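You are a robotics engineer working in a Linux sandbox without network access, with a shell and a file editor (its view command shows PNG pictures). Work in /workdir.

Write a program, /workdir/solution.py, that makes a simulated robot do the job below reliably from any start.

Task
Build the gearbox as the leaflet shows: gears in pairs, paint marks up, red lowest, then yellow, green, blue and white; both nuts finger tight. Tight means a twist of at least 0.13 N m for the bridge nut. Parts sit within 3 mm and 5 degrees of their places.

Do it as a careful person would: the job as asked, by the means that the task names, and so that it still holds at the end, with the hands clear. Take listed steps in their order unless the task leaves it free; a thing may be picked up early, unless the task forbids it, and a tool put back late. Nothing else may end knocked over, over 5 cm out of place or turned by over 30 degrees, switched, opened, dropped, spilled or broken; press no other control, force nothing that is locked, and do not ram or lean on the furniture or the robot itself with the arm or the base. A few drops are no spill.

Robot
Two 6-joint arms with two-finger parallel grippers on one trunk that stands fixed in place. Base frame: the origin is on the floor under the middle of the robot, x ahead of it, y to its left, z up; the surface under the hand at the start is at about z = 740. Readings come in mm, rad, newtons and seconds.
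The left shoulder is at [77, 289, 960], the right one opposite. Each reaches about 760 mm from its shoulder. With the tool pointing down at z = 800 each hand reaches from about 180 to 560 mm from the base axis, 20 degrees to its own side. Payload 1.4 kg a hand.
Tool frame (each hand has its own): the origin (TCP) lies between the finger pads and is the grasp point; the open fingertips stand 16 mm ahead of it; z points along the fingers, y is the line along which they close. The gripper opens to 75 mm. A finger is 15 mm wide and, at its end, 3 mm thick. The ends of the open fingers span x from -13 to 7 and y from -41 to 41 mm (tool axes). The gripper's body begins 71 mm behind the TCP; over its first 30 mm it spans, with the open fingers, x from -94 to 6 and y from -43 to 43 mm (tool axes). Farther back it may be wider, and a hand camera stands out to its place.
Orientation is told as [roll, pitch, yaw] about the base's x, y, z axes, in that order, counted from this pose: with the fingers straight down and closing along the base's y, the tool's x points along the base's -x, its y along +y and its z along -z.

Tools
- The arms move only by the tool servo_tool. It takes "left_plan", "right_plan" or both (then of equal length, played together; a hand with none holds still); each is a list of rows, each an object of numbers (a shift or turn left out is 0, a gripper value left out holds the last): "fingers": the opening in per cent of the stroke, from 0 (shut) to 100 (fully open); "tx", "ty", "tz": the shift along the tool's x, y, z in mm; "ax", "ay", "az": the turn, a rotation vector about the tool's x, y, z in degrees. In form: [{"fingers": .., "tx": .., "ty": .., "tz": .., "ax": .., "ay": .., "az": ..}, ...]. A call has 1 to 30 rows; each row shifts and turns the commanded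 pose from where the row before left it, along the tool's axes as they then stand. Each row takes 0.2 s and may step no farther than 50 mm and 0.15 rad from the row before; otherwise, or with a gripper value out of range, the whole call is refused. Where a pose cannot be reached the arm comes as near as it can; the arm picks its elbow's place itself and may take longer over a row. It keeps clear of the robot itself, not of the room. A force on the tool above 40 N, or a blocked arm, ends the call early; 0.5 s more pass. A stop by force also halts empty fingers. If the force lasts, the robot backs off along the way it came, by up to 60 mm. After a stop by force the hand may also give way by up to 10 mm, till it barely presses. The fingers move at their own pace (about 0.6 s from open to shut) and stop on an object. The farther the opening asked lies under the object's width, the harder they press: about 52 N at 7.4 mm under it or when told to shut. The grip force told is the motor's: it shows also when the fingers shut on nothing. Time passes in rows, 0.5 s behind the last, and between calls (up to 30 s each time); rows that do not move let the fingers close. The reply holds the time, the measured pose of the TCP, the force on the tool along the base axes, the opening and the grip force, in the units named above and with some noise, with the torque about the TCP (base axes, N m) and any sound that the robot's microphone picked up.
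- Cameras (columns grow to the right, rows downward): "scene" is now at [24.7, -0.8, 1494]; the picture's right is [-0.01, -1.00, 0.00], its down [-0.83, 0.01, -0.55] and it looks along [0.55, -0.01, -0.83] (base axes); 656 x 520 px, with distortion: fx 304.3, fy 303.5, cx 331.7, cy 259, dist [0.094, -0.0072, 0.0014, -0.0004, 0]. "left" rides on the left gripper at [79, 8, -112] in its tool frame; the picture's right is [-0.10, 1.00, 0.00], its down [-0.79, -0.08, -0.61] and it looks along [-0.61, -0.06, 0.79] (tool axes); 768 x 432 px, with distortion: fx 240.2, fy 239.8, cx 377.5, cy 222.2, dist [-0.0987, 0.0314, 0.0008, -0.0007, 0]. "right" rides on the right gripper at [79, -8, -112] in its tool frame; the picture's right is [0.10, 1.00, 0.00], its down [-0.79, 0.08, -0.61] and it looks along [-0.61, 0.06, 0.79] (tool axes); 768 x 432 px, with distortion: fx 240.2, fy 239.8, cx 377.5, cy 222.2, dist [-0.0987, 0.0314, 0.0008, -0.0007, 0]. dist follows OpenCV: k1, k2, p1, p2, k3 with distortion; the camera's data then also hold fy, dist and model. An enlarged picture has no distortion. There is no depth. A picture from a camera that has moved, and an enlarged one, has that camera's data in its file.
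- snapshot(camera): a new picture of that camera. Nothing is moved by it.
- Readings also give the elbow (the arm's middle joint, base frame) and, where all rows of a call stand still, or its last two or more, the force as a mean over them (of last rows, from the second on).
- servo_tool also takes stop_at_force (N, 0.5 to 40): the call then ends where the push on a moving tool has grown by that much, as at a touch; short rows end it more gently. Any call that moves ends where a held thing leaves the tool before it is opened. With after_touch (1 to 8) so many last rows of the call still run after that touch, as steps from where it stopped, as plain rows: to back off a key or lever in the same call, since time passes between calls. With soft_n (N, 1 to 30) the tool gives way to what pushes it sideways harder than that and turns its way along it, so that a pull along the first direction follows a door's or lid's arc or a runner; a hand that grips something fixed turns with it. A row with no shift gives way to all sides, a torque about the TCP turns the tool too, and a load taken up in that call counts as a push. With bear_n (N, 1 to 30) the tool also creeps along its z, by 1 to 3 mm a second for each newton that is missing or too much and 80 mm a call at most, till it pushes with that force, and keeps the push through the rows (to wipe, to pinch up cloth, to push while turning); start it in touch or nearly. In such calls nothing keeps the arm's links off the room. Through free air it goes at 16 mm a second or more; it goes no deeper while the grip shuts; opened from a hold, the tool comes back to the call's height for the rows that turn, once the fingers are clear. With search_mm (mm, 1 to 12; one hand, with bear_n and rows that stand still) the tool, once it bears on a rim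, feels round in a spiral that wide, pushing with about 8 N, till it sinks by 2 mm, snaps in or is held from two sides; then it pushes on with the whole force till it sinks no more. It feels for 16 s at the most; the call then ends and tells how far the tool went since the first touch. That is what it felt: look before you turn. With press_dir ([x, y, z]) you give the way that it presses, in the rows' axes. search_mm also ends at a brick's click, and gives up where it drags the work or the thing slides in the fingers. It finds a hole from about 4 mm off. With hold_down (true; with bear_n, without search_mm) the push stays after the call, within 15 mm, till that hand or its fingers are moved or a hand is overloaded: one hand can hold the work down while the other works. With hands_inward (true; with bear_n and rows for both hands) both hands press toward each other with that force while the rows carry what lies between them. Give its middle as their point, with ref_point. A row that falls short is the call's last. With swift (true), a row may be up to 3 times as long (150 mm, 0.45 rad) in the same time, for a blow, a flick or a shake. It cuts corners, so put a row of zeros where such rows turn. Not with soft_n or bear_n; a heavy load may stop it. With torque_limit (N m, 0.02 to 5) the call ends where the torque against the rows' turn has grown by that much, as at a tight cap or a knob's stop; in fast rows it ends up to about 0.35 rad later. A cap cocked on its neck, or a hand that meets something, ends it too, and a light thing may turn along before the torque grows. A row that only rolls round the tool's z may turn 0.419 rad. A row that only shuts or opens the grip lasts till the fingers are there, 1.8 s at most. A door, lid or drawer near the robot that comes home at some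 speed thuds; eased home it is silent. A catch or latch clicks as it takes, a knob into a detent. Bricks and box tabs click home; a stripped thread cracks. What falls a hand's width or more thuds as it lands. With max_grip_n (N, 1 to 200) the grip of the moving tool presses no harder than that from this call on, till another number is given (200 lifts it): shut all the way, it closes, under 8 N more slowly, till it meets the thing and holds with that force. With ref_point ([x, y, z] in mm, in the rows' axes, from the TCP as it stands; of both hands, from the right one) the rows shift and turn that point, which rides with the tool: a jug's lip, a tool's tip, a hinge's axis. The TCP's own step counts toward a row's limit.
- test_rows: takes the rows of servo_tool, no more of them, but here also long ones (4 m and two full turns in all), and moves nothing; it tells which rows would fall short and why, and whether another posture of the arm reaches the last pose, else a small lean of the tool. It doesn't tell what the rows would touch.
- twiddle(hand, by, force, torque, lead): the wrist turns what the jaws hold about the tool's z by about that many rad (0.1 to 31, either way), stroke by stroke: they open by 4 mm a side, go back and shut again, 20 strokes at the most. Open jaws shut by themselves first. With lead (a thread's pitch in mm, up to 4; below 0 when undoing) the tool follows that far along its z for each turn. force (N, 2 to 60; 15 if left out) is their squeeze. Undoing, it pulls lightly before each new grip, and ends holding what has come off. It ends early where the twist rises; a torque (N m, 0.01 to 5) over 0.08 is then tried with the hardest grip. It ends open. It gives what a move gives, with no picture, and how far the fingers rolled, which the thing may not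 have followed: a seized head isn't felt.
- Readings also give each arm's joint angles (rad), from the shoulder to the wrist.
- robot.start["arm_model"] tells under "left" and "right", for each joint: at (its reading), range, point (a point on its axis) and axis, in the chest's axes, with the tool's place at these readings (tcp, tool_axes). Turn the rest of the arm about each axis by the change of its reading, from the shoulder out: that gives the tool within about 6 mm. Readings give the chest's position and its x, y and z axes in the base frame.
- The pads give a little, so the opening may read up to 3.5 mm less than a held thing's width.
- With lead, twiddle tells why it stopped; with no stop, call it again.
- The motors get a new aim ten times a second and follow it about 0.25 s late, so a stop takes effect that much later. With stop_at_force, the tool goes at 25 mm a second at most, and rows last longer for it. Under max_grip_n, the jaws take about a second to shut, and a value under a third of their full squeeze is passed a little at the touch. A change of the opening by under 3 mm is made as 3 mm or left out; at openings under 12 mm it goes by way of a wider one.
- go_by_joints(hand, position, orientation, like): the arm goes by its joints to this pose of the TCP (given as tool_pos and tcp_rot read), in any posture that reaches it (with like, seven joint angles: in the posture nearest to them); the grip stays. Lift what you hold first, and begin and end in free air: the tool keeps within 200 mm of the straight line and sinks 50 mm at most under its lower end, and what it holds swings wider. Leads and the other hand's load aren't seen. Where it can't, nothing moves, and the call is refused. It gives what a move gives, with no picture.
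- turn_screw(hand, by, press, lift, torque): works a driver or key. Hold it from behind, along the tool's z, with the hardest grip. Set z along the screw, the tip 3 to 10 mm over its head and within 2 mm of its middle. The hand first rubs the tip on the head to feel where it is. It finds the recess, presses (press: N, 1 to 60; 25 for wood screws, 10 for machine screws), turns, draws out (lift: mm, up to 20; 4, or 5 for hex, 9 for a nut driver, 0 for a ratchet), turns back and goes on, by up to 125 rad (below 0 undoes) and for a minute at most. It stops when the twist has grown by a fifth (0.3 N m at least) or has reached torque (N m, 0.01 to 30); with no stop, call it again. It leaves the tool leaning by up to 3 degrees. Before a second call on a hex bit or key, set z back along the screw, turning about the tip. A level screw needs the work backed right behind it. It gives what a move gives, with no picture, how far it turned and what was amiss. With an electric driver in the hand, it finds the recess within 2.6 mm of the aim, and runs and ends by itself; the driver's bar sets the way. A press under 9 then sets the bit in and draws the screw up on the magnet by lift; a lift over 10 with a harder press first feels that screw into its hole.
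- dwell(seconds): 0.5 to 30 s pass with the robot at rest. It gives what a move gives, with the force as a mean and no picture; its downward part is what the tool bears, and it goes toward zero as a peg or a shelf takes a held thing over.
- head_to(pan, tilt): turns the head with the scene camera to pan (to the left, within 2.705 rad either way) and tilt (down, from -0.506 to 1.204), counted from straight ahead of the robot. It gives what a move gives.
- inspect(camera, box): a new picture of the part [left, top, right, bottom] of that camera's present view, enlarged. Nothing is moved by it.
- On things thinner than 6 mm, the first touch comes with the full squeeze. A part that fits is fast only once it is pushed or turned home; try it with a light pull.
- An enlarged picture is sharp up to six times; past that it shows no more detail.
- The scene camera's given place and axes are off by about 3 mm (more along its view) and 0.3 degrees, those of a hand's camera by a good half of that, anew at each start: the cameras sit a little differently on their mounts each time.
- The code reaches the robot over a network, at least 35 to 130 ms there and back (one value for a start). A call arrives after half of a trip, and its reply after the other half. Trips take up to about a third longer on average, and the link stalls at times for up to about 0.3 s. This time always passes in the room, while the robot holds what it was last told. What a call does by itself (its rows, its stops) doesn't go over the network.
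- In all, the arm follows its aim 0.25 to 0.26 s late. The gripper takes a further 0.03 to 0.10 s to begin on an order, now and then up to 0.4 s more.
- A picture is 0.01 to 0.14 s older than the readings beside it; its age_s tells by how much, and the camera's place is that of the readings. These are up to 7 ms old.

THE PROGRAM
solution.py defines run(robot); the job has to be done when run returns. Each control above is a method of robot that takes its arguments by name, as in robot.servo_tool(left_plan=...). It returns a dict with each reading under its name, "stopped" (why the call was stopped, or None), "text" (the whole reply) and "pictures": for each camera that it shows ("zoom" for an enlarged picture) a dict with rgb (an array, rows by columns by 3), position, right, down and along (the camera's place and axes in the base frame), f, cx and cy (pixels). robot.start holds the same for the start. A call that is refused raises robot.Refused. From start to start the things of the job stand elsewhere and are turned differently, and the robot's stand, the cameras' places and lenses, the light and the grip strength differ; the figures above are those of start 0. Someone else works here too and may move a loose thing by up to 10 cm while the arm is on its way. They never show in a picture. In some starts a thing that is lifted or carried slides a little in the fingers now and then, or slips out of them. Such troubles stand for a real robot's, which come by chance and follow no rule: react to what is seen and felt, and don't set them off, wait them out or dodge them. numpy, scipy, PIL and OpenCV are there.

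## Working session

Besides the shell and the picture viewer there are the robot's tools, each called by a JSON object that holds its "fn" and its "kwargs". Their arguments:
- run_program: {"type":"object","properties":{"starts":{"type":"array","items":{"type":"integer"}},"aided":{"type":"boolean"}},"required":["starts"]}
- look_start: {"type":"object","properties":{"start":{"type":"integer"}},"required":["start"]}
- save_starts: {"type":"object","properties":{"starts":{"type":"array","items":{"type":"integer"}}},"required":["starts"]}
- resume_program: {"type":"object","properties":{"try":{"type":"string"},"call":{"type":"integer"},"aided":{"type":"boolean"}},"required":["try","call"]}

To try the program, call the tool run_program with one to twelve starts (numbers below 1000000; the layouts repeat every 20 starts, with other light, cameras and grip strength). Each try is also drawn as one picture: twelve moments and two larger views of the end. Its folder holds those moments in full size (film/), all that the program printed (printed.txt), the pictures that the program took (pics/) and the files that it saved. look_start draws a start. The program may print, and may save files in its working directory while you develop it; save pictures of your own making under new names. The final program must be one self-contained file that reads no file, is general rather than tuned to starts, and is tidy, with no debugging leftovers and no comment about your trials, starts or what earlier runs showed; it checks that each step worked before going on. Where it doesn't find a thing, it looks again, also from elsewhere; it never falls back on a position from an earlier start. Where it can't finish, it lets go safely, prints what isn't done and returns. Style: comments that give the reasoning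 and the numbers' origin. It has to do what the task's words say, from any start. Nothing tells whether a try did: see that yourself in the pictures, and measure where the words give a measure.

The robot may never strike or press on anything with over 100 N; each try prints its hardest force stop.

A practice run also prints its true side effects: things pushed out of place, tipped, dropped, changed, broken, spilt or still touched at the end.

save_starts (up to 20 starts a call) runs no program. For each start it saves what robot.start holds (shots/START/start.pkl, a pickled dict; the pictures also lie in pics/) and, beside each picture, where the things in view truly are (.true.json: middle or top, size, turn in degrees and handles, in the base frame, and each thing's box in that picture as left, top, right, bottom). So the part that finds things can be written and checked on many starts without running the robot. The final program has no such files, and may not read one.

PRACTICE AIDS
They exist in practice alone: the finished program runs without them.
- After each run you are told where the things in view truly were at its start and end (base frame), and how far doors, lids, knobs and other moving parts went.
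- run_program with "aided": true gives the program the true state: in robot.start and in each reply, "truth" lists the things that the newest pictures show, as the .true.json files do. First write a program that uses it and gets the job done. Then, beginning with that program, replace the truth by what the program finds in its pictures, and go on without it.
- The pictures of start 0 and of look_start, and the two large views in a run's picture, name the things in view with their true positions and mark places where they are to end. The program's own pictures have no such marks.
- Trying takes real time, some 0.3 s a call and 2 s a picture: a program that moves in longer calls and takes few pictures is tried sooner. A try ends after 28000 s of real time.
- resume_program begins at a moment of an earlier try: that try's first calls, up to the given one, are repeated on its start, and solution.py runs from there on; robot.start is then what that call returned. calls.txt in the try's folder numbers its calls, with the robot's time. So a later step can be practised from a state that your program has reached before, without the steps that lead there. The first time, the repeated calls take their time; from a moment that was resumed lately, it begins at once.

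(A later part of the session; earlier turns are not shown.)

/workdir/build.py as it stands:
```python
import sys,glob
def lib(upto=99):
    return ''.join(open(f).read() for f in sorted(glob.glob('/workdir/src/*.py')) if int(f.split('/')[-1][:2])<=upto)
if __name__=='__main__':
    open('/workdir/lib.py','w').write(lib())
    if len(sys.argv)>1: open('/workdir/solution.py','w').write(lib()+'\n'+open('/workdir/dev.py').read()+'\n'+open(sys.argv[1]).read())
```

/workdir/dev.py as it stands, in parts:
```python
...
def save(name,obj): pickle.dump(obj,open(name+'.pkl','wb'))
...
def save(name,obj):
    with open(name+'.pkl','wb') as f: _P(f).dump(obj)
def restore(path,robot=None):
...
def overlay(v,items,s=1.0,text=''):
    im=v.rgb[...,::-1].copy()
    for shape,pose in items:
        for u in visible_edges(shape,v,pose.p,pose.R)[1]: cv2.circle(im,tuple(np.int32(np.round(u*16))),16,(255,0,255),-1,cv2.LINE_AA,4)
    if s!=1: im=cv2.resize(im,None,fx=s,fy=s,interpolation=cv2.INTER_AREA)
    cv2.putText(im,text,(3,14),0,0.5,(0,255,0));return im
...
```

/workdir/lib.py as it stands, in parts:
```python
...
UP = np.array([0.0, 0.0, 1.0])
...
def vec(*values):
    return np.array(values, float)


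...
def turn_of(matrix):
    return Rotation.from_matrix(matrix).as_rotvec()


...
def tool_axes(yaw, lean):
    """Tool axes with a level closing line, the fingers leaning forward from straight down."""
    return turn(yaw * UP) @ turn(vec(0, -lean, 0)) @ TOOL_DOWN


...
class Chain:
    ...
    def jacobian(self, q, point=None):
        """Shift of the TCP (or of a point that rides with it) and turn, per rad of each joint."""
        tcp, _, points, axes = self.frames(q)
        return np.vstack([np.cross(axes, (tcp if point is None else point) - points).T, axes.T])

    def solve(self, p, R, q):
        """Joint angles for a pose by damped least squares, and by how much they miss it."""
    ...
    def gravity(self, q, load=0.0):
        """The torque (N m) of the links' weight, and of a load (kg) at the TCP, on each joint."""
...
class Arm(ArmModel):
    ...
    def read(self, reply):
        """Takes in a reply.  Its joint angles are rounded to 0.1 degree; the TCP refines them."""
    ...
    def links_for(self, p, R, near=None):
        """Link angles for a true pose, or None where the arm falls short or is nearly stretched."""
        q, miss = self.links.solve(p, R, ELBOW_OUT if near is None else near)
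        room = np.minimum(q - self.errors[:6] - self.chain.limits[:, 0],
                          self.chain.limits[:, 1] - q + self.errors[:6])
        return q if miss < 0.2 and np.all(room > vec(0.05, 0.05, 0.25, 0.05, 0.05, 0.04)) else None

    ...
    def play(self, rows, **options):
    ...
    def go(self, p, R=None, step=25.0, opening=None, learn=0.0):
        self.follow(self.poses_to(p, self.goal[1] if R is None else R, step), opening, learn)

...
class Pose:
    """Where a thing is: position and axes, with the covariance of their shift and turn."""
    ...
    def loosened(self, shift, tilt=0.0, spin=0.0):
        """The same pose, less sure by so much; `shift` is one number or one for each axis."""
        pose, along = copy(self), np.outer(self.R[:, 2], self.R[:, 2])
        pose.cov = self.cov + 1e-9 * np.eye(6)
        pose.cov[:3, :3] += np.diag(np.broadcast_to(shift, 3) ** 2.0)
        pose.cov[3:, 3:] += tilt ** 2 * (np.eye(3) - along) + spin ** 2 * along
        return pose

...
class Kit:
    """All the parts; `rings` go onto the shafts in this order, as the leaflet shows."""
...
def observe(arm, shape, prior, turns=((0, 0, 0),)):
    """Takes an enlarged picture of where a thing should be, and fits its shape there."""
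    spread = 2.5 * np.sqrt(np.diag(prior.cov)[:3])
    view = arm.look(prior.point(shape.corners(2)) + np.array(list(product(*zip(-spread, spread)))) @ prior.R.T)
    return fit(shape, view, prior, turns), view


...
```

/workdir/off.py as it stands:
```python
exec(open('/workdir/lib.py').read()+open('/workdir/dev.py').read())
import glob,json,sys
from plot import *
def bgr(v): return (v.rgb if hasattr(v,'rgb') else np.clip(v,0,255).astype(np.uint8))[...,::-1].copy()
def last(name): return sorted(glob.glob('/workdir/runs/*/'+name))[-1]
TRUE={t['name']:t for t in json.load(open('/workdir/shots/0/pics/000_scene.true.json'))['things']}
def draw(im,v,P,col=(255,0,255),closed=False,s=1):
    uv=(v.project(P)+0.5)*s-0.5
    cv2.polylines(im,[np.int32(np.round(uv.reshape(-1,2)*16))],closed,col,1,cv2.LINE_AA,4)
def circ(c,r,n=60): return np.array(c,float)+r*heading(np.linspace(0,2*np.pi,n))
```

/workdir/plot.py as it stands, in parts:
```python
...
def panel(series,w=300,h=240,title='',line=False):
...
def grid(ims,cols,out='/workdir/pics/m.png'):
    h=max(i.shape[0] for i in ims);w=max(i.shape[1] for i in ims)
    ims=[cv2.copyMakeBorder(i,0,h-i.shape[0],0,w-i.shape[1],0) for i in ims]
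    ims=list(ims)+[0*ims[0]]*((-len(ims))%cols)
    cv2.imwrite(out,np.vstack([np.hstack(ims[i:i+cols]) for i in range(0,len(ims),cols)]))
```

{"fn": "resume_program", "kwargs": {"try": "013_start1", "call": 92}}

```text
start 1: the program ran to its end; ended at 184 s after 50 calls; force stops 0; side effects: none; picture: runs/014_start1/film.png
truly, at the start (base frame, mm): thin gear shaft middle [590.0, 225.0, 829.0], turned -90.0 degrees; small thrust collar middle [360.0, 65.0, 756.0], turned -90.0 degrees; red marked bright gear middle [495.0, 240.0, 761.0], turned -90.0 degrees; yellow marked bright gear middle [375.0, 150.0, 761.0], turned -90.0 degrees; green marked bright gear middle [585.0, 150.0, 761.0], turned -90.0 degrees; blue marked bright gear middle [485.0, 160.0, 761.0], turned -90.0 degrees; white marked bright gear middle [390.0, 250.0, 761.0], turned -90.0 degrees; small shaft sleeve middle [355.0, 0.0, 758.0], turned -90.0 degrees; thick gear shaft middle [590.0, -295.0, 829.0], turned -90.0 degrees; large thrust collar middle [360.0, -125.0, 756.0], turned -90.0 degrees; red marked dark gear middle [375.0, -225.0, 761.0], turned -90.0 degrees; yellow marked dark gear middle [510.0, -355.0, 761.0], turned -90.0 degrees; green marked dark gear middle [490.0, -235.0, 761.0], turned -90.0 degrees; blue marked dark gear middle [395.0, -345.0, 761.0], turned -90.0 degrees; white marked dark gear middle [587.0, -210.0, 761.0], turned -90.0 degrees; large shaft sleeve middle [355.0, -60.0, 758.0], turned -90.0 degrees
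truly, at the end (base frame, mm): thin gear shaft middle [475.0, 8.0, 834.0], turned -99.0 degrees; small thrust collar middle [360.0, 65.0, 756.0], turned -90.0 degrees; red marked bright gear middle [495.0, 240.0, 761.0], turned -90.0 degrees; yellow marked bright gear middle [375.0, 150.0, 761.0], turned -90.0 degrees; green marked bright gear middle [585.0, 150.0, 761.0], turned -90.0 degrees; blue marked bright gear middle [485.0, 160.0, 761.0], turned -90.0 degrees; white marked bright gear middle [390.0, 250.0, 761.0], turned -90.0 degrees; small shaft sleeve middle [355.0, 0.0, 758.0], turned -90.0 degrees; thick gear shaft middle [529.0, -1.0, 785.0], turned -35.0 degrees; large thrust collar middle [360.0, -125.0, 756.0], turned -90.0 degrees; red marked dark gear middle [375.0, -225.0, 761.0], turned -90.0 degrees; yellow marked dark gear middle [510.0, -355.0, 761.0], turned -90.0 degrees; green marked dark gear middle [490.0, -235.0, 761.0], turned -90.0 degrees; blue marked dark gear middle [395.0, -345.0, 761.0], turned -90.0 degrees; white marked dark gear middle [587.0, -210.0, 761.0], turned -90.0 degrees; large shaft sleeve middle [355.0, -60.0, 758.0], turned -90.0 degrees
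 ] F [ 6.1 -3.3 -0.9] gap 16.2
foot 0.72 [479.58  11.55 782.29] d [ 0.27  0.11 -0.11] [0.28 1.02] sd [0.63 0.37 1.29]
off [-1.99  0.66  0.44]
2 err [ 0.39 -0.11 -4.65] rot [ 0.22  0.51 -0.06] F [ 6.9 -3.9 -1.9] gap 16.2
-2 err [ 0.16  0.09 -4.93] rot [ 0.18  0.43 -0.07] F [ 1.2 -0.8 -2.9] gap 16.2
-6 err [ 0.1  -0.16 -3.61] rot [ 0.15  0.4  -0.07] F [ 6.2 -4.3 -3. ] gap 16.2
-10 err [ 0.37 -0.29 -2.39] rot [ 0.12  0.32 -0.11] F [ 5.2 -2.8 -1.7] gap 16.2
-14 err [ 0.13 -0.13 -1.  ] rot [ 0.13  0.34 -0.1 ] F [ 6.2 -4.  -0.7] gap 16.2
-18 err [ 0.17 -0.18 -2.5 ] rot [ 0.1  0.3 -0.1] F [ 1.7  0.2 -2.5] gap 16.2
-22 err [-0.16  0.06 -1.37] rot [ 0.11  0.3  -0.11] F [ 4.8 -3.  -1. ] gap 16.2
-26 err [0.13 0.05 2.4 ] rot [ 0.22  0.3  -0.06] F [-1.3  2.5 -1.8] gap 16.2
foot 0.44 [481.    11.28 758.32] d [ 0.03 -0.2   0.08] [0.18 0.35] sd [0.67 0.42 1.31]
top 0.63 [481.97  11.86 912.21] d [ 0.4   0.97 -2.65] [-0.24  0.33] sd [1.33 0.73 1.11]
rel [  0.4    0.97 130.35]
top 0.76 [ 598.02 -291.98  906.55] d [-2.23  5.04 -0.44] [-0.17  0.44] sd [1.42 0.27 0.98]
 err [-4.06  0.83 -0.34] rot [ 0.18  0.68 -0.04] F [-3.3  0.   0.5] gap 49.9
top 0.73 [ 598.51 -291.88  906.48] d [ 0.49  0.09 -0.08] [-0.2   0.62] sd [0.94 0.19 0.6 ]
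at err [-5.98  0.09 -0.82] rot [ 0.05  0.77 -0.07] F [-11.7   0.4  -2.3] gap 49.9
shut err [-4.58 -0.26 -0.3 ] rot [-0.07  0.55 -0.12] F [-3.6  0.6  0.4] gap 21.5
up err [ -6.48  -0.33 -18.98] rot [-0.12  3.11 -0.11] F [-7.3  0.1 -5.1] gap 21.2
foot 0.80 [ 591.57 -292.29  784.83] d [3.04 0.32 2.07] [-0.27  2.55] sd [0.67 0.18 1.38]
[ 51.56  -0.77 133.1 ] [-0.4   0.   -0.91]
over err [ -5.19  -3.   -11.54] rot [-1.11  2.23  0.08] F [-8.8 -4.7 -8.7] gap 21.2
seat 0.45 [482.54 -50.59 782.18] d [ 0.55  1.27 -0.82] [-0.04  0.07] sd [0.49 0.27 1.13]
foot 0.69 [471.23 -57.57 805.88] d [-0.12 -0.06 -0.4 ] [-0.73  2.25] sd [0.61 0.35 1.36]
near err [-2.85 -1.95 -4.95] rot [-0.72  1.19 -0.07] F [ 0.2  0.2 -1.5] gap 21.2
foot 0.69 [477.23 -54.14 782.36] d [0.51 0.2  0.23] [-0.52  1.15] sd [0.6  0.33 1.25]
off [-5.32 -3.55  0.18]
2 err [-2.74 -1.54 -1.7 ] rot [-0.62  1.06 -0.05] F [7.1 3.  1.8] gap 21.2
-2 err [-2.66 -1.54  2.3 ] rot [-0.67  1.03  0.11] F [ 3.6  0.8 -0.3] gap 21.2
-6 err [-1.9  -1.26  5.69] rot [-0.49  0.61 -0.03] F [-2.1 -2.6  0.5] gap 21.2
foot 0.53 [478.02 -53.17 781.98] d [-1.1  -0.1   0.18] [-0.31  0.64] sd [0.61 0.33 1.26]
top 0.18 [476.59 -49.51 907.76] d [-5.95  1.09 -7.42] [ 0.03 -0.06] sd [1.62 1.03 1.95]
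rel [ -5.95   1.09 125.58]
```

```bash
cd /workdir; head -16 runs/014_start1/printed.txt; cat > showlog.py <<'E'
exec(open('off.py').read())
import sys
L=restore(sys.argv[1]+'/log.pkl')
a=int(sys.argv[2]) if len(sys.argv)>2 else 0;b=int(sys.argv[3]) if len(sys.argv)>3 else len(L)
print(len(L))
grid(L[a:b],4)
E
python showlog.py runs/014_start1
```

```text
top 0.76 [597.84 228.02 905.88] d [-3.61 -4.05 -1.1 ] [-0.06  0.52] sd [1.61 0.48 1.1 ]
 err [-4.58  1.77 -1.29] rot [-0.13  0.65  0.06] F [-10.    1.5  -2.9] gap 49.9
top 0.66 [598.18 228.48 905.93] d [0.34 0.47 0.05] [-0.06  0.73] sd [1.13 0.36 0.7 ]
at err [-3.4  -2.05 -0.41] rot [-0.02  0.6  -0.14] F [-7.8  0.  -1.1] gap 49.9
shut err [-2.24 -1.42 -0.9 ] rot [ 0.05  0.56 -0.07] F [-6.2  0.7  0.1] gap 16.2
up err [ -9.29   1.22 -17.56] rot [ 0.48  3.51 -0.01] F [-5.   0.8 -3.1] gap 16.2
foot 0.82 [580.75 230.8  783.92] d [-1.04 -1.23 -0.48] [1.   3.39] sd [0.66 0.28 1.44]
[ 53.77   0.55 130.31] [-0.4  -0.01 -0.92]
over err [-1.42  0.84 -5.07] rot [ 0.35  0.82 -0.17] F [-9.1  6.3 -5.7] gap 16.2
seat 0.54 [481.57  10.9  781.86] d [-0.44  0.02 -1.15] [0.05 0.13] sd [0.45 0.29 1.08]
foot 0.84 [478.41  12.33 812.38] d [ 0.17 -0.28 -0.33] [0.21 0.88] sd [0.67 0.41 1.39]
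near err [ 0.1  -0.15 -4.43] rot [0.28 0.96 0.1 ] F [ 6.1 -3.3 -0.9] gap 16.2
foot 0.72 [479.58  11.55 782.29] d [ 0.27  0.11 -0.11] [0.28 1.02] sd [0.63 0.37 1.29]
off [-1.99  0.66  0.44]
2 err [ 0.39 -0.11 -4.65] rot [ 0.22  0.51 -0.06] F [ 6.9 -3.9 -1.9] gap 16.2
-2 err [ 0.16  0.09 -4.93] rot [ 0.18  0.43 -0.07] F [ 1.2 -0.8 -2.9] gap 16.2
16
```

View /workdir/pics/m.png

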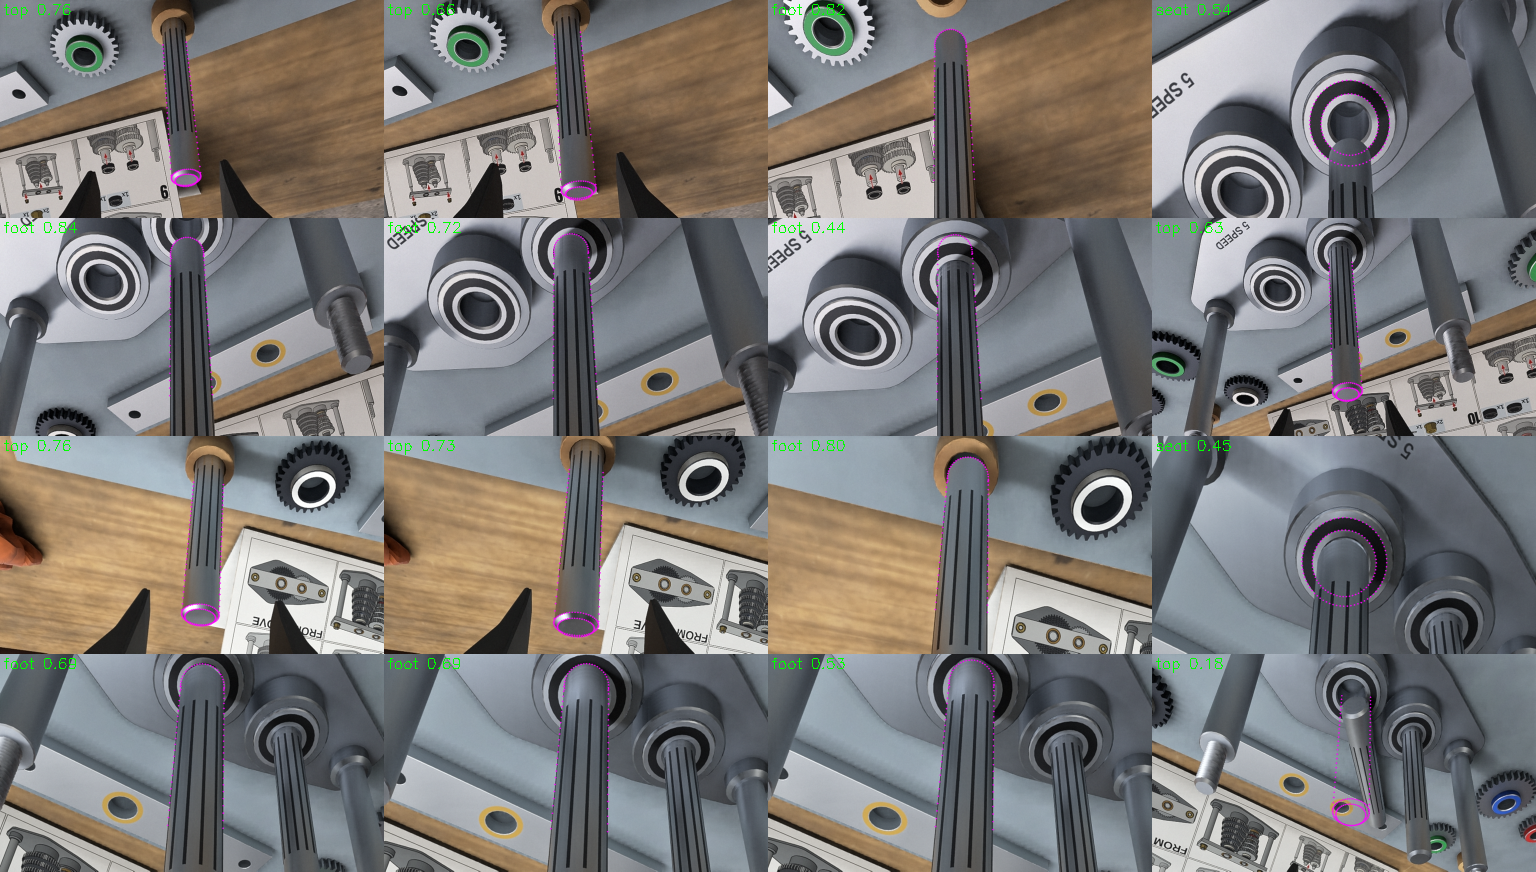

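```bash
cd /workdir; cat >> dev.py <<'E'
LOG=[]
def obs(arm,shape,prior,name,turns=((0,0,0),),quiet=False):
    pose,view=observe(arm,shape,prior,turns)
    LOG.append(overlay(view,[(shape,pose)],0.5,'%s %.2f'%(name,pose.support)))
    if not quiet: print(name,'%.2f'%pose.support,pose.p,'d',pose.p-prior.p,np.degrees(turn_of(pose.R))[:2],'sd',np.sqrt(np.diag(pose.cov))[:3])
    return pose
def st(a,t=''): print(t,'err',a.p-a.goal[0],'rot',np.degrees(turn_of(a.R@a.goal[1].T)),'F',a.force,'gap',a.gap)
E
cat > e9.py <<'E'
def run(robot):
    arms,P=restore('/workdir/runs/013_start1/state.pkl',robot);L,Rr=arms;P=dict(P);k=Kit()
    D=[];rng=np.random.default_rng(1)
    def mv(a,p,R,step):
        q0=a.posture.q;a.bias=np.zeros(6);a.go(p,R,step=step)
        D.append(dict(arm=a.name,aim=a.aim,q0=q0,q=a.posture.q,exp=a.expected,lead=a.lead,load=a.posture.load,step=step,F=a.force,T=a.torque,p=a.p,goal=p))
    def wander(a,n):
        i=0
        while i<n:
            p=vec(rng.uniform(330,590),a.side*rng.uniform(170,330),rng.uniform(965,1010));R=tool_axes(a.side*rng.uniform(-.8,.3),rng.uniform(.3,.45))
            if a.posture.load==0 and abs(p[0]-590)<130 and p[2]<950: continue
            if a.links_for(p,R) is None: continue
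            i+=1;mv(a,p,R,25)
            for j in range(4):
                d=rng.normal(size=3)*(4 if j<2 else 1.5);p=p+d;mv(a,p,R,3)
    for a,sh,yaw,lean in ((L,k.shafts[0],-0.3,0.42),(Rr,k.shafts[1],0.15,0.42)):
        a.go(vec(400,a.side*300,1000),tool_axes(0,.4));wander(a,16)
        top=Pose(P[sh.name].p,shift=(5,5,2),tilt=0.02);R=tool_axes(yaw,lean)
        a.go(top.p+vec(-60,0,45),R,opening=50)
        top=obs(a,sh.shape,top,'top',quiet=True)
        a.go(top.p+vec(-25,0,15),R,step=12,learn=0.3)
        top=obs(a,sh.shape,top.loosened(0.4),'top',quiet=True)
        g=top.p-14*top.axis-R@vec(0,0,3)
        a.go(g,R,step=8,learn=0.3);a.go(g,R,learn=0.3)
        a.play([dict(fingers=0.0)]);st(a,'shut')
        a.posture.load=sh.mass
        a.go(g+70*UP,step=10);a.go(g+vec(-60,0,100),step=10)
        wander(a,16)
        a.go(vec(300,a.side*400,1000),R)
    save('D',D)
E
python build.py e9.py
```

```text
(no output)
```

{"fn": "resume_program", "kwargs": {"try": "013_start1", "call": 92}}

```text
start 1: the program ran to its end; ended at 538 s after 342 calls; force stops 0; side effects: thin shaft is still touched; thick shaft is still touched; picture: runs/015_start1/film.png
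truly, at the start (base frame, mm): thin gear shaft middle [590.0, 225.0, 829.0], turned -90.0 degrees; small thrust collar middle [360.0, 65.0, 756.0], turned -90.0 degrees; red marked bright gear middle [495.0, 240.0, 761.0], turned -90.0 degrees; yellow marked bright gear middle [375.0, 150.0, 761.0], turned -90.0 degrees; green marked bright gear middle [585.0, 150.0, 761.0], turned -90.0 degrees; blue marked bright gear middle [485.0, 160.0, 761.0], turned -90.0 degrees; white marked bright gear middle [390.0, 250.0, 761.0], turned -90.0 degrees; small shaft sleeve middle [355.0, 0.0, 758.0], turned -90.0 degrees; thick gear shaft middle [590.0, -295.0, 829.0], turned -90.0 degrees; large thrust collar middle [360.0, -125.0, 756.0], turned -90.0 degrees; red marked dark gear middle [375.0, -225.0, 761.0], turned -90.0 degrees; yellow marked dark gear middle [510.0, -355.0, 761.0], turned -90.0 degrees; green marked dark gear middle [490.0, -235.0, 761.0], turned -90.0 degrees; blue marked dark gear middle [395.0, -345.0, 761.0], turned -90.0 degrees; white marked dark gear middle [587.0, -210.0, 761.0], turned -90.0 degrees; large shaft sleeve middle [355.0, -60.0, 758.0], turned -90.0 degrees
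truly, at the end (base frame, mm): thin gear shaft middle [283.0, 394.0, 927.0], turned -92.0 degrees; small thrust collar middle [360.0, 65.0, 756.0], turned -90.0 degrees; red marked bright gear middle [495.0, 240.0, 761.0], turned -90.0 degrees; yellow marked bright gear middle [375.0, 150.0, 761.0], turned -90.0 degrees; green marked bright gear middle [585.0, 150.0, 761.0], turned -90.0 degrees; blue marked bright gear middle [485.0, 160.0, 761.0], turned -90.0 degrees; white marked bright gear middle [390.0, 250.0, 761.0], turned -90.0 degrees; small shaft sleeve middle [355.0, 0.0, 758.0], turned -90.0 degrees; thick gear shaft middle [279.0, -401.0, 919.0], turned -91.0 degrees; large thrust collar middle [360.0, -125.0, 756.0], turned -90.0 degrees; red marked dark gear middle [375.0, -225.0, 761.0], turned -90.0 degrees; yellow marked dark gear middle [510.0, -355.0, 761.0], turned -90.0 degrees; green marked dark gear middle [490.0, -235.0, 761.0], turned -90.0 degrees; blue marked dark gear middle [395.0, -345.0, 761.0], turned -90.0 degrees; white marked dark gear middle [587.0, -210.0, 761.0], turned -90.0 degrees; large shaft sleeve middle [355.0, -60.0, 758.0], turned -90.0 degrees
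shut err [ 1.67 -0.73  0.9 ] rot [-0.16 -0.18  0.08] F [-4.8 -0.1 -0.3] gap 16.2
shut err [ 1.2  -0.17  1.18] rot [-0.01 -0.18  0.12] F [-8.4  1.1  0.7] gap 21.2
```

```bash
cd /workdir; cat > t26.py <<'E'
exec(open('off.py').read())
arms,P=restore('runs/013_start1/state.pkl');D=restore('runs/015_start1/D.pkl')
ims=[]
np.set_printoptions(precision=4)
for a in arms:
  d=[x for x in D if x['arm']==a.name]
  for j in range(6):
    y=np.array([x['aim'][j]-x['q'][j] for x in d]);dq=np.array([x['q'][j]-x['q0'][j] for x in d]);ld=np.array([x['load'] for x in d])
    g=np.array([a.chain.gravity(x['q'])[j] for x in d]);gl=np.array([a.chain.gravity(x['q'],x['load'])[j] for x in d])-g
    big=np.array([x['step']>10 for x in d])
    ims.append(panel([(np.clip(dq,-.03,.03)[m],y[m]) for m in (ld==0,ld>0)],w=255,h=220,title='%s j%d'%(a.name[0],j+1)))
    m=np.abs(dq)>0.002;s=np.sign(dq)
    A=np.c_[s,s*np.abs(g+gl),gl,g,np.ones(len(y))][m];c=np.linalg.lstsq(A,y[m],rcond=1e-6)[0]
    print(a.name,j+1,m.sum(),'fric,fric/Nm,per load Nm,per g Nm,const',c,'res %.4f'%np.std(y[m]-A@c),'g %.2f gl %.2f'%(g.mean(),gl[ld>0].mean()))
grid(ims,6)
E
python t26.py
```

```text
left 1 131 fric,fric/Nm,per load Nm,per g Nm,const [ 0.0048  0.      0.      0.     -0.0005] res 0.0027 g 0.00 gl 0.00
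left 2 120 fric,fric/Nm,per load Nm,per g Nm,const [ 0.0116 -0.0001 -0.0144  0.      0.0006] res 0.0070 g 8.21 gl 1.01
left 3 125 fric,fric/Nm,per load Nm,per g Nm,const [-0.0387  0.0076 -0.0139  0.0079 -0.0432] res 0.0110 g 5.62 gl 0.75
left 4 126 fric,fric/Nm,per load Nm,per g Nm,const [ 0.0041 -0.0004 -0.1126  0.0011 -0.0047] res 0.0082 g 0.60 gl 0.07
left 5 77 fric,fric/Nm,per load Nm,per g Nm,const [ 0.0043  0.0115 -0.0119 -0.0414  0.0024] res 0.0032 g 0.05 gl 0.03
left 6 115 fric,fric/Nm,per load Nm,per g Nm,const [ 0.0053 -0.0029  0.099   0.1712  0.0008] res 0.0035 g -0.01 gl -0.01
right 1 131 fric,fric/Nm,per load Nm,per g Nm,const [0.0045 0.     0.     0.     0.0005] res 0.0024 g 0.00 gl 0.00
right 2 122 fric,fric/Nm,per load Nm,per g Nm,const [ 0.0029  0.001  -0.0112  0.0002 -0.0016] res 0.0053 g 7.98 gl 1.52
right 3 124 fric,fric/Nm,per load Nm,per g Nm,const [-0.0035  0.0024 -0.0117  0.0368 -0.2126] res 0.0087 g 5.63 gl 1.25
right 4 123 fric,fric/Nm,per load Nm,per g Nm,const [ 0.0059  0.0013 -0.1192  0.0036 -0.002 ] res 0.0068 g 0.60 gl 0.12
right 5 96 fric,fric/Nm,per load Nm,per g Nm,const [ 0.0042  0.0009 -0.1288  0.0039  0.0004] res 0.0037 g 0.02 gl 0.01
right 6 121 fric,fric/Nm,per load Nm,per g Nm,const [ 0.0058 -0.0969  0.1701  0.0188 -0.0006] res 0.0036 g 0.00 gl -0.00
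```

View /workdir/pics/m.png

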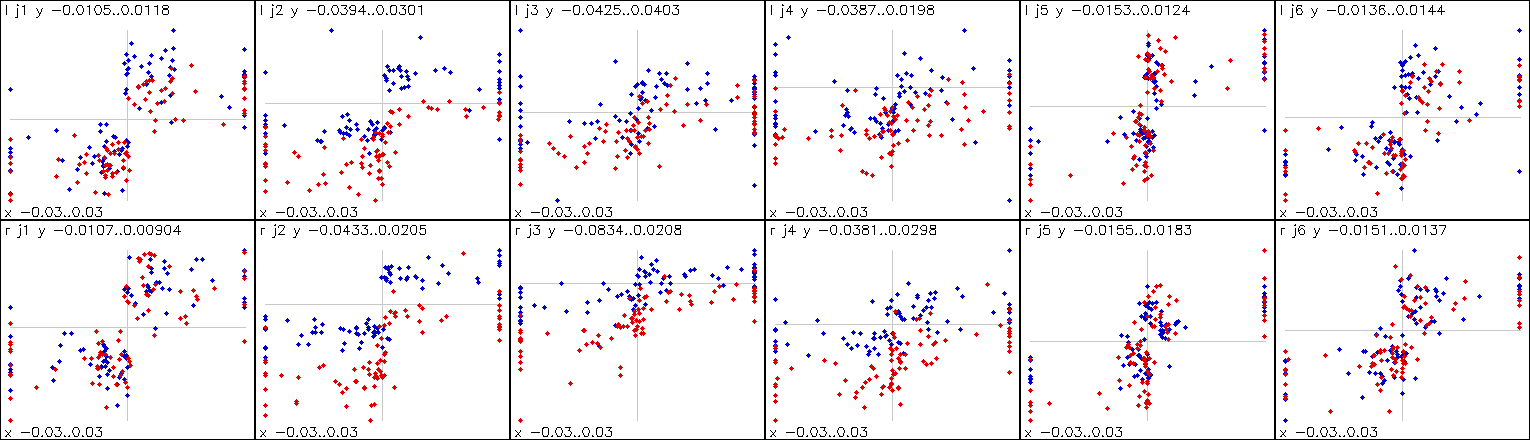

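```bash
cd /workdir; cat > t27.py <<'E'
exec(open('off.py').read())
arms,P=restore('runs/013_start1/state.pkl');D=restore('runs/015_start1/D.pkl')
ims=[]
np.set_printoptions(precision=1)
C=vec(0,1/80,1/80,.1,.1,.1)
a=arms[1];d=[x for x in D if x['arm']==a.name]
for x in d[:40]:
    gl=a.chain.gravity(x['q'],x['load'])-a.chain.gravity(x['q'])
    y=x['aim']-x['q']+C*gl
    print(x['step'],'q3 %.2f'%x['q'][2],'dq',np.clip(1e3*(x['q']-x['q0']),-99,99),' y',1e3*y,' F',x['F'], 'tau',(a.chain.jacobian(x['q']).T@np.r_[x['F']*1e-3,x['T']]*-1e3*vec(1/80,1/80,1/80,.1,.1,.1)))
E
python t27.py
```

```text
25 q3 1.79 dq [ -2.6 -31.8  96.   -4.9  -7.  -35.1]  y [ -9.1  -9.4   7.2  -5.5  -9.2 -15.1]  F [5.5 0.1 3.6] tau [ -0.   11.   28.8 137.6  -0.1  -2.7]
3 q3 1.86 dq [ -5.5 -17.4  63.5 -43.8  -1.3  -5.1]  y [ -2.4  -5.6   6.9 -10.8  -7.5  -8.9]  F [3.3 0.3 1. ] tau [-1.4  2.7 13.5 77.8  1.   1.4]
3 q3 1.88 dq [ -1.5   0.2  22.9 -21.4  -4.5  -4.7]  y [ -5.4  -9.3  10.2 -12.2  -4.4  -8.3]  F [2.4 0.6 0.8] tau [-1.7  2.3 10.2 56.2  7.9 -7.2]
3 q3 1.89 dq [ 0.1 -6.7 13.5 -6.8  0.2 -0. ]  y [ -7.9 -10.7   8.2  -8.8  -5.5 -10.6]  F [4.3 1.3 1. ] tau [ -4.5   2.8  16.9 100.6  18.4  -7.9]
3 q3 1.90 dq [ 4.1 10.3  0.6 -6.1 -4.7 -0. ]  y [  1.6   6.3   8.9 -12.   -0.1  -0.7]  F [-1.3 -0.2  0.4] tau [  0.4   0.7  -3.6 -35.4  -5.7   3.9]
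25 q3 1.37 dq [-17.5  99.  -99.   99.   95.7  99. ]  y [-3.9  2.2 -2.1  4.7 11.   7.7]  F [-7.3  0.9 -4.7] tau [  -3.4  -18.2  -36.  -189.9   14.1    3.6]
3 q3 1.34 dq [ -0.2  24.5 -33.8   7.2   0.1  -0.6]  y [-3.5  8.2 -5.1  3.5 11.1  8.5]  F [-7.9  0.5 -5.7] tau [  -1.1  -23.2  -41.1 -209.5   13.6    2.1]
3 q3 1.34 dq [ -2.6 -24.3  -0.4  16.5   5.6   3.4]  y [ -6.6  -5.8 -13.3  14.4  -4.9  -8. ]  F [ 1.8 -0.6 -1.6] tau [ 3.  -7.9 -0.5 42.7 -6.5 -3. ]
3 q3 1.34 dq [-0.7  0.   0.9  1.5 -0.4  0.2]  y [ -6.  -16.   16.1  -7.2  -4.5  -8.2]  F [ 4.  -0.1  1.2] tau [ -0.    3.8  14.9 103.8  -1.5  -5.8]
3 q3 1.35 dq [ 4.7 -4.5 12.2 -4.5  3.4 -2.5]  y [  4.3 -11.    4.5  -3.7   1.5  -2.6]  F [ 3.1 -0.2  0.4] tau [ 0.3 -0.1  9.2 74.1  0.6 -1.8]
25 q3 1.63 dq [ 84.6 -99.   99.   25.9 -99.  -99. ]  y [ 6.  -5.6  4.1  5.  -3.8 -5.2]  F [ 0.8 -0.8 -0.8] tau [  3.2  -2.7   0.1  22.2 -12.4   9.5]
3 q3 1.64 dq [-9.4 -4.1 14.6 -3.5  0.2 -5.2]  y [ -4.2  -7.2   9.1 -12.   -6.7  -7.7]  F [3.7 1.1 2.2] tau [-2.7  6.  17.6 91.6 15.  -1.7]
3 q3 1.60 dq [ -5.8  14.3 -39.8  35.2  -5.1  -7.6]  y [ -2.7   8.1 -14.3   6.4  -3.1  -4.3]  F [-3.4  0.5 -2.7] tau [ -2.7  -8.  -18.  -83.9   9.8 -12.2]
3 q3 1.59 dq [ -0.8   8.6 -12.7   1.3  -0.1  -1.2]  y [ -3.3  10.  -11.5   4.8  -3.4  -4.4]  F [-4.5 -0.3 -3. ] tau [   0.4   -9.1  -22.6 -116.7   -5.8  -13. ]
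3 q3 1.58 dq [-5.1 10.3 -9.7  2.1 -0.3 -5.6]  y [ -7.1   9.2 -10.1   3.1  -6.2  -7.3]  F [-4.8  1.2 -2.9] tau [  -5.7   -8.8  -23.1 -123.2   16.8  -20.7]
25 q3 1.45 dq [ 99.  99. -99. -99.  99.  99.]  y [  3.4  15.6 -24.   -2.1   9.6   5.5]  F [-5.5 -1.1 -2.2] tau [  -0.1  -11.4  -26.1 -151.5    0.5    5.5]
3 q3 1.43 dq [  7.2   8.3 -23.6   9.9   7.3   9.4]  y [ -0.1  10.5 -14.4   6.7   3.8  -0.5]  F [-4.9 -1.6 -2.3] tau [   3.3  -10.7  -23.5 -130.6   -8.3    5.4]
3 q3 1.43 dq [ 6.4  1.9  0.5 -8.   0.5  3.7]  y [ 4.3 12.1 -0.2 -3.7  7.8  5.7]  F [ 2.  -1.3  1.9] tau [  7.9   8.5  11.6  44.7 -26.9  13.2]
3 q3 1.45 dq [-7.1 -6.2 20.6 -9.  -0.1 -2.1]  y [ -5.7 -11.3   3.3  -8.4  -2.4  -5.3]  F [5.6 1.9 1.8] tau [ -5.    7.5  23.2 138.7  18.4  -2.5]
3 q3 1.45 dq [ 5.6 -2.  -0.  -0.1  3.4  3.3]  y [  4.4 -11.6   5.4  -8.1   3.8   3.3]  F [5.  0.5 1.5] tau [  1.4   6.7  20.3 123.5  -3.2   6.1]
25 q3 1.04 dq [-99.   99.  -99.   99.   41.4  99. ]  y [ -4.9  18.6 -22.2   8.    9.6   7.5]  F [-8.8  0.7 -4.9] tau [  -1.9  -25.5  -39.5 -224.5    8.6   -0.8]
3 q3 1.05 dq [ -4.6 -10.1   4.2   9.3  -0.8  -0.3]  y [ -5.  -17.3   8.7  -1.8   0.6  -4.4]  F [8.1 0.2 2.5] tau [ -3.4  12.2  29.2 200.4   8.   -3.8]
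3 q3 1.16 dq [ -5.7 -48.7  99.  -63.    1.   -6.6]  y [ -2.2 -15.9   9.4  -8.9   6.4  -0.5]  F [8.8 0.  2.5] tau [ -2.5  12.2  32.1 213.1  10.8  -6.9]
3 q3 1.18 dq [ -0.   -6.6  22.  -17.7   4.7   1. ]  y [-4.7 -8.9 -0.8 -3.5  0.6 -3.8]  F [6.  0.9 1.8] tau [ -7.6   8.8  22.2 142.7  24.9  -3.5]
3 q3 1.18 dq [ 6.1  2.1 -2.   0.9 -2.3  8.2]  y [ 6.9  8.5 -7.8  4.6 -2.6  1.6]  F [ 2.2 -1.   0.8] tau [  4.4   3.1   8.   47.6 -13.5   8.9]
25 q3 1.43 dq [ 17.6 -99.   99.   87.9  43.9  99. ]  y [  8.  -19.7  20.8   2.3   8.9   9. ]  F [ 6.8 -0.2  1.9] tau [ -1.4   5.9  25.9 178.1   3.9   2.8]
3 q3 1.47 dq [  9.5 -33.5  35.5  -1.9   7.8  10.5]  y [ 6.8 -9.1  9.9 -4.6  4.1  6.4]  F [ 3.5 -0.4  2.2] tau [ 0.9  7.8 17.4 93.6 -5.   2.1]
3 q3 1.49 dq [ 10.1  -8.5  26.5 -10.4   0.1   8.4]  y [  6.3 -10.1   9.   -9.7   7.4   7. ]  F [ 4.5 -0.7  2.4] tau [  2.2   7.4  20.2 111.2  -8.2   3.5]
3 q3 1.49 dq [-5.1  1.9 -2.5  1.9  4.1  0.6]  y [-4.  11.2 -4.7 -7.7  1.9 -5.3]  F [-2.4  0.8 -0.7] tau [ -3.2  -2.3  -9.5 -63.8  17.   -4. ]
3 q3 1.49 dq [ 5.8 -2.3  1.7 -0.7 -0.7  4.6]  y [  7.9 -12.    7.9  -6.5   4.8   3.9]  F [ 2.9 -1.2  0.9] tau [  4.4   2.6  11.3  74.4 -13.8   7.5]
25 q3 0.92 dq [ 99.   99.  -99.   33.6 -99.  -99. ]  y [  2.3   3.7  -2.6   5.9  -8.1 -11.1]  F [-12.4  -1.2  -4.4] tau [  -0.9  -23.   -45.2 -313.6   -2.5  -23.2]
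3 q3 0.95 dq [  7.1 -21.4  29.9  -4.5  -0.5  -0.3]  y [  5.  -14.9   2.8  -5.5   4.4   6.2]  F [7.4 0.  2.2] tau [  5.2  11.   25.3 182.8 -14.9  18.2]
3 q3 0.91 dq [ -6.2  11.8 -39.3  18.   -2.1  -5.5]  y [ -3.9  17.7 -17.4  11.3  -2.9   0.4]  F [-8.8  0.  -3.6] tau [  -5.7  -18.5  -33.2 -224.1   13.2  -22.2]
3 q3 0.91 dq [-6.1 -3.6  4.8 -4.5 -2.   0.2]  y [-2.  -8.7 14.2 -9.4 -2.6 -3.6]  F [7.8 1.2 2.6] tau [ -1.4  12.3  27.  193.8   6.3   6. ]
3 q3 0.95 dq [ -0.4  -6.6  37.1 -19.1   3.7  -1.6]  y [-3.2 -8.5 -8.5  1.8  1.  -3.4]  F [ 0.   1.  -0.6] tau [-5.5 -3.7 -2.2 -2.  13.7 -7.4]
25 q3 0.94 dq [45.9  1.5 -9.8 99.  57.  71.7]  y [  6.7  13.3 -38.6  29.8   9.1   7. ]  F [-2.1  0.3 -1.9] tau [ -4.2  -9.5 -10.7 -48.7  15.3   0. ]
3 q3 0.90 dq [-19.3  -6.  -38.3  52.4  -1.5 -16.1]  y [ -4.6 -16.5  -5.1   0.9  -3.2  -3.1]  F [-0.2  1.1 -1.5] tau [-5.7 -7.7 -4.8 -2.  17.7 -9.4]
3 q3 0.90 dq [ 16.2 -17.9   2.    6.3   3.7  11.3]  y [  6.8 -10.6 -12.5  10.8   6.1   8.9]  F [ 2.9  1.3 -0.3] tau [-5.7 -2.3  6.3 77.  20.8  5. ]
3 q3 0.90 dq [ 2.   1.  -1.1  1.3  3.2 -0.6]  y [  2.8   9.7 -15.9  11.9   2.3   7.6]  F [-0.6 -0.8 -0.6] tau [  3.7  -2.1  -2.7 -11.3  -9.4   4. ]
3 q3 0.91 dq [ 0.1 -5.4  8.5 -1.4 -3.9  7.4]  y [  4.1 -14.1   0.3   6.6  -1.4   1.5]  F [9.4 0.7 3.2] tau [  2.7  13.8  32.  236.2 -10.8  21.9]
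```

```bash
cd /workdir; cat > t28.py <<'E'
exec(open('off.py').read())
arms,P=restore('runs/013_start1/state.pkl');D=restore('runs/015_start1/D.pkl')
C=vec(0,1/80,1/80,.1,.1,.1);FR=vec(.0046,.011,.008,.0062,.0043,.0055)
for a in arms[1:]:
  d=[x for x in D if x['arm']==a.name];Rs=[]
  for i,x in enumerate(d):
    gl=a.chain.gravity(x['q'],x['load'])-a.chain.gravity(x['q'])
    dq=x['q']-x['q0']
    y=x['aim']-x['q']+C*gl-FR*np.sign(dq)
    r=a.chain.jacobian(x['q'])@y
    ok=np.all(np.abs(dq[:4])>1.5e-3)
    if ok: Rs.append(r)
    if i<60 and ok: print(i,x['step'],'q3 %.2f'%x['q'][2],r[:3],1e3*r[3:],'d',x['goal']-d[i-1]['goal'])
  print(np.std(Rs,0)*[1,1,1,1e3,1e3,1e3],np.mean(Rs,0))
E
python t28.py; cat e3.py e4.py | head -80
```

```text
0 25 q3 1.79 [ 0.09 -1.   -0.26] [1.86 1.3  6.1 ] d [  -5.3  -112.76   -3.71]
1 3 q3 1.86 [ 1.48  1.02 -1.07] [ 2.1  -0.49  6.31] d [ -4.24   0.38 -12.32]
5 25 q3 1.37 [-1.26 -0.69  1.72] [-5.48 -4.28 -3.89] d [105.36 -12.42  44.83]
9 3 q3 1.35 [0.16 0.45 0.9 ] [ 3.63 -1.32 -1.9 ] d [ 0.19  1.33 -0.37]
10 25 q3 1.63 [ 1.35  0.46 -0.52] [-0.42  0.2   0.91] d [-71.86  48.25  -6.13]
11 3 q3 1.64 [ 1.22  1.95 -1.21] [ 9.91 -0.84  5.79] d [-1.22 -2.72 -3.38]
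12 3 q3 1.60 [1.14 0.51 2.68] [-0.48 -8.78  0.35] d [ 1.9  -1.29 10.92]
14 3 q3 1.58 [ 1.23 -0.56  1.31] [ 1.53 -7.37 -0.27] d [ 2.54 -2.83 -0.68]
15 25 q3 1.45 [ 3.1  -0.92  2.76] [-3.73 -7.94 -3.17] d [ 70.45  45.17 -38.74]
16 3 q3 1.43 [ 1.76 -1.89  2.09] [-0.67 -6.74  1.03] d [0.55 1.61 2.38]
18 3 q3 1.45 [ 1.77 -0.48  1.65] [-0.46 -7.41 -1.99] d [-2.15 -2.67 -2.43]
20 25 q3 1.04 [ 2.51 -1.05  0.73] [-4.43 -4.72 -4.12] d [ 64.76 -94.71   4.74]
21 3 q3 1.05 [ 1.66 -1.02  3.  ] [ -4.8  -13.42  -3.15] d [-5.73 -1.9   4.07]
22 3 q3 1.16 [0.37 0.98 1.87] [-0.44 -6.25 -2.95] d [-8.7  -0.96 -8.49]
25 25 q3 1.43 [-2.1   0.71 -0.4 ] [-3.23  0.03 -1.45] d [-86.69   8.61  37.69]
26 3 q3 1.47 [-0.66  0.92 -1.27] [0.63 5.28 1.48] d [-5.85  3.14  1.15]
27 3 q3 1.49 [ 0.67  0.17 -0.47] [-2.5  -1.62 -0.65] d [-2.1   3.47 -3.49]
28 3 q3 1.49 [ 2.59  0.11 -0.55] [-1.21 -9.62 11.55] d [ 0.97 -1.41  0.8 ]
30 25 q3 0.92 [-0.87 -0.79  1.89] [ 1.68 -2.92  4.32] d [120.25  65.25 -24.15]
31 3 q3 0.95 [ 0.69 -0.72  3.25] [ -3.    -7.07 -13.58] d [-4.27  4.13  1.86]
32 3 q3 0.91 [ 0.52  0.39 -0.58] [ 0.65  3.29 -5.24] d [ 3.92 -1.24  2.26]
33 3 q3 0.91 [-0.27  0.61 -2.76] [-5.38  3.45 10.27] d [-1.1  -2.06 -2.54]
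35 25 q3 0.94 [0.19 0.25 6.72] [-3.58 -5.03 -0.64] d [-29.77  10.11   0.46]
36 3 q3 0.90 [ 0.61 -0.02  1.75] [ 0.51 -7.74 -2.64] d [-3.51 -9.23  8.09]
37 3 q3 0.90 [2.42 1.15 5.26] [  1.24 -15.27  -1.59] d [-4.4   6.73  6.24]
40 25 q3 0.85 [ 1.37 -0.64  2.3 ] [ 0.21 -5.51 -4.06] d [ 0.71 32.42  9.28]
41 3 q3 0.89 [-0.06  0.05  4.3 ] [-2.93 -7.99 -1.66] d [-3.17 -3.58 -2.47]
42 3 q3 0.90 [ 1.11 -0.42  3.19] [ 2.9  -6.71 -1.23] d [-3.93  3.92  3.69]
43 3 q3 0.88 [ 0.78 -0.83  0.94] [-5.73 -2.55  1.43] d [ 1.91 -0.04  0.41]
45 25 q3 1.18 [-1.68  0.08  1.75] [ 1.02 -3.03  6.13] d [  -4.52 -117.12  -37.49]
48 3 q3 1.18 [ 0.66 -0.17  0.15] [ 0.06 -3.7  -2.82] d [ 1.8   0.47 -0.92]
50 25 q3 1.51 [ 0.73  1.58 -0.07] [ 1.6  -1.41  9.44] d [-108.31    8.93   45.22]
51 3 q3 1.52 [1.11 0.16 1.33] [ 1.09 -3.5   5.98] d [-3.35 -3.36  3.04]
54 3 q3 1.54 [ 1.19  0.69 -0.35] [-3.23 -2.3   1.49] d [-1.14 -2.24 -0.11]
55 25 q3 1.31 [3.18 1.08 1.36] [-1.13 -9.07  0.16] d [ 90.55  -1.75 -18.39]
56 3 q3 1.35 [ 0.9  -0.31  1.17] [-3.69 -4.39 -0.45] d [-5.37  7.11 -2.78]
57 3 q3 1.35 [1.33 1.08 2.54] [ 9.76 -4.85  3.17] d [-4.72 -7.14  5.15]
59 3 q3 1.36 [1.48 1.81 1.9 ] [  9.62 -10.94   4.7 ] d [-3.91 -2.66  1.33]
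[1.68 1.05 2.05 4.64 7.43 4.46] [ 1.22  0.12  0.77 -0.   -0.    0.  ]
def run(robot):
    arms=[Arm(robot,h) for h in ('left','right')];L,Rr=arms
    park=lambda a: a.go(vec(270,a.side*450,1000),TOOL_DOWN,step=35)
    for a in arms: a.jump(vec(270,a.side*450,1000),TOOL_DOWN)
    shots=[]
    for a in arms: shots+=tour(a,lambda p:True);park(a)
    t=time.time()
    m=match_corners([x[2] for x in shots],[x[0].hand_mask() for x in shots])
    e=adjust_bundle(shots,*m);print(len(m[0]),e,time.time()-t)
    for k,a in enumerate(arms):
        x=a.errors;print(np.degrees(x[:6]),x[6:9],np.degrees(x[9:]));x=adjust_bundle.dev[3][k];print(' sd',np.degrees(x[:6]),x[6:9],np.degrees(x[9:]))
        a.moved_to(a.posture.q);a.goal=(a.p,a.R)
    save('cal',(arms,shots,adjust_bundle.dev))
    V={}
    def cube(c,r): return np.array(c)+r*np.array([[i,j,k] for i in(-1,1) for j in(-1,1) for k in(-1,1)])
    def look(a,tag,p,yaw,lean,targets):
        a.go(vec(*p),tool_axes(yaw,lean),step=30)
        V[tag]=[a.snapshot()]+[a.enlarge(cube(c,r)) for c,r in targets]
    base=[([480,0,775],30),([480,-56,775],30),([480,80,920],15),([480,-140,920],15),([590,-28,760],70)]
    look(L,'l1',(400,330,1000),0,0,[([490,330,760],20),([420,310,760],20)])
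    look(L,'l2',(400,330,830),0,0.1,[([490,330,760],15),([420,310,760],15)])
    look(L,'l3',(350,270,820),0.5,0.55,[([490,330,760],15),([420,310,760],15),([495,240,760],20)])
    look(L,'l3b',(350,270,1000),0,0,[])
    look(L,'l4',(440,20,990),-0.3,0.3,base)
    look(L,'l5',(340,20,900),0,0.3,base+[([360,65,756],20),([355,0,756],20)])
    look(L,'l6',(340,120,990),0,0.3,base)
    park(L)
    look(Rr,'r4',(440,-70,990),0.3,0.3,base)
    look(Rr,'r5',(340,-70,900),0,0.3,base)
    look(Rr,'r6',(330,-200,1000),1.57,0.6,[])
    L.go(vec(330,40,1000),tool_axes(0,0),step=30)
    V['side']=[Rr.snapshot(),Rr.enlarge(cube([350,40,1060],70)),Rr.enlarge(cube([330,40,1000],25))];V['sidepose']=(L.p,L.R)
    L.go(L.goal[0],opening=0);L.go(L.goal[0]);Rr.read(L.reply)
    V['side0']=[Rr.snapshot(),Rr.enlarge(cube([350,40,1060],70)),Rr.enlarge(cube([330,40,1000],25))];V['sidepose0']=(L.p,L.R)
    V['tips0']=[L.snapshot(),L.enlarge(cube(L.p-16*UP,10))]
    L.go(L.goal[0],tool_axes(-1.57,0),opening=30)
    V['front']=[Rr.snapshot(),Rr.enlarge(cube([330,40,1060],70)),Rr.enlarge(cube([330,40,1000],25))];V['frontpose']=(L.p,L.R)
    V['tips30']=[L.snapshot(),L.enlarge(cube(L.p-16*UP,15))]
    save('views',V)
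def run(robot):
    arms=[Arm(robot,h) for h in ('left','right')];V={}
    for a in arms:
        a.jump(vec(340,a.side*200,950),tool_axes(0,0.2))
        a.go(vec(350,a.side*150,900),tool_axes(-0.3*a.side,0.3))
        o=[View(robot.snapshot(camera=a.name)['pictures'][a.name])]
        robot.dwell(seconds=3)
        o.append(View(robot.snapshot(camera=a.name)['pictures'][a.name]))
        for box in ([0,0,768,432],[192,0,576,216],[256,40,512,184],[320,80,448,152],[321,81,449,153],[100,80,228,152],[540,80,668,152],[0,100,256,244]):
            o.append(View(robot.inspect(camera=a.name,box=box)['pictures']['zoom']))
        o.append(View(robot.snapshot(camera=a.name)['pictures'][a.name]))
        V[a.name]=o
    save('views',V)
```

```bash
cd /workdir; cat > e10.py <<'E'
def run(robot):
    arms,P=restore('/workdir/runs/013_start1/state.pkl',robot);L,Rr=arms;a=Rr
    D={}
    a.go(vec(420,-250,1000),tool_axes(0,.3))
    def series(tag,rows,n):
        o=D.setdefault(tag,[])
        for i in range(n):
            p,R=a.chain.pose(a.aim)
            for r in rows:
                p=p+R@vec(r.get('tx',0),r.get('ty',0),r.get('tz',0))
            a.aim=a.chain.solve(p,R,a.aim)[0]
            a.play(rows);o.append((a.aim,a.posture.q,np.array(a.reply.get('right_mean force',a.force)),a.torque,a.reply['clock']))
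    series('still',[dict(tx=0.0)]*3,12)
    series('1mm',[dict(ty=1.0,tz=1.0)],25)
    series('.25mm',[dict(ty=.25,tz=.25)],25)
    series('5mm',[dict(ty=-1.0,tz=-1.0)]*3,20)
    series('1mm wait',[dict(ty=1.0,tz=1.0)]+[dict(tx=0.0)]*5,25)
    series('10mm wait',[dict(ty=1.0,tz=1.0)]*4+[dict(tx=0.0)]*3,20)
    save('D',D)
E
python build.py e10.py
cat > t29.py <<'E'
exec(open('off.py').read())
arms,P=restore('runs/013_start1/state.pkl');D=restore(last('D.pkl'));a=arms[1]
ims=[]
for k,o in D.items():
    t=np.arange(len(o))*1.0
    ims.append(panel([(t,np.array([1e3*(x[0]-x[1])[j] for x in o])) for j in range(6)],w=255,h=300,title=k,line=True))
for k,o in D.items():
    t=np.arange(len(o))*1.0
    ims.append(panel([(t,np.array([(a.chain.pose(x[0])[0]-a.chain.pose(x[1])[0])[j] for x in o])) for j in range(3)],w=255,h=250,title='xyz',line=True))
for k,o in D.items():
    t=np.arange(len(o))*1.0
    ims.append(panel([(t,np.array([x[2][j] for x in o])) for j in range(3)],w=255,h=250,title='F',line=True))
grid(ims,6)
E
```

```text
(no output)
```

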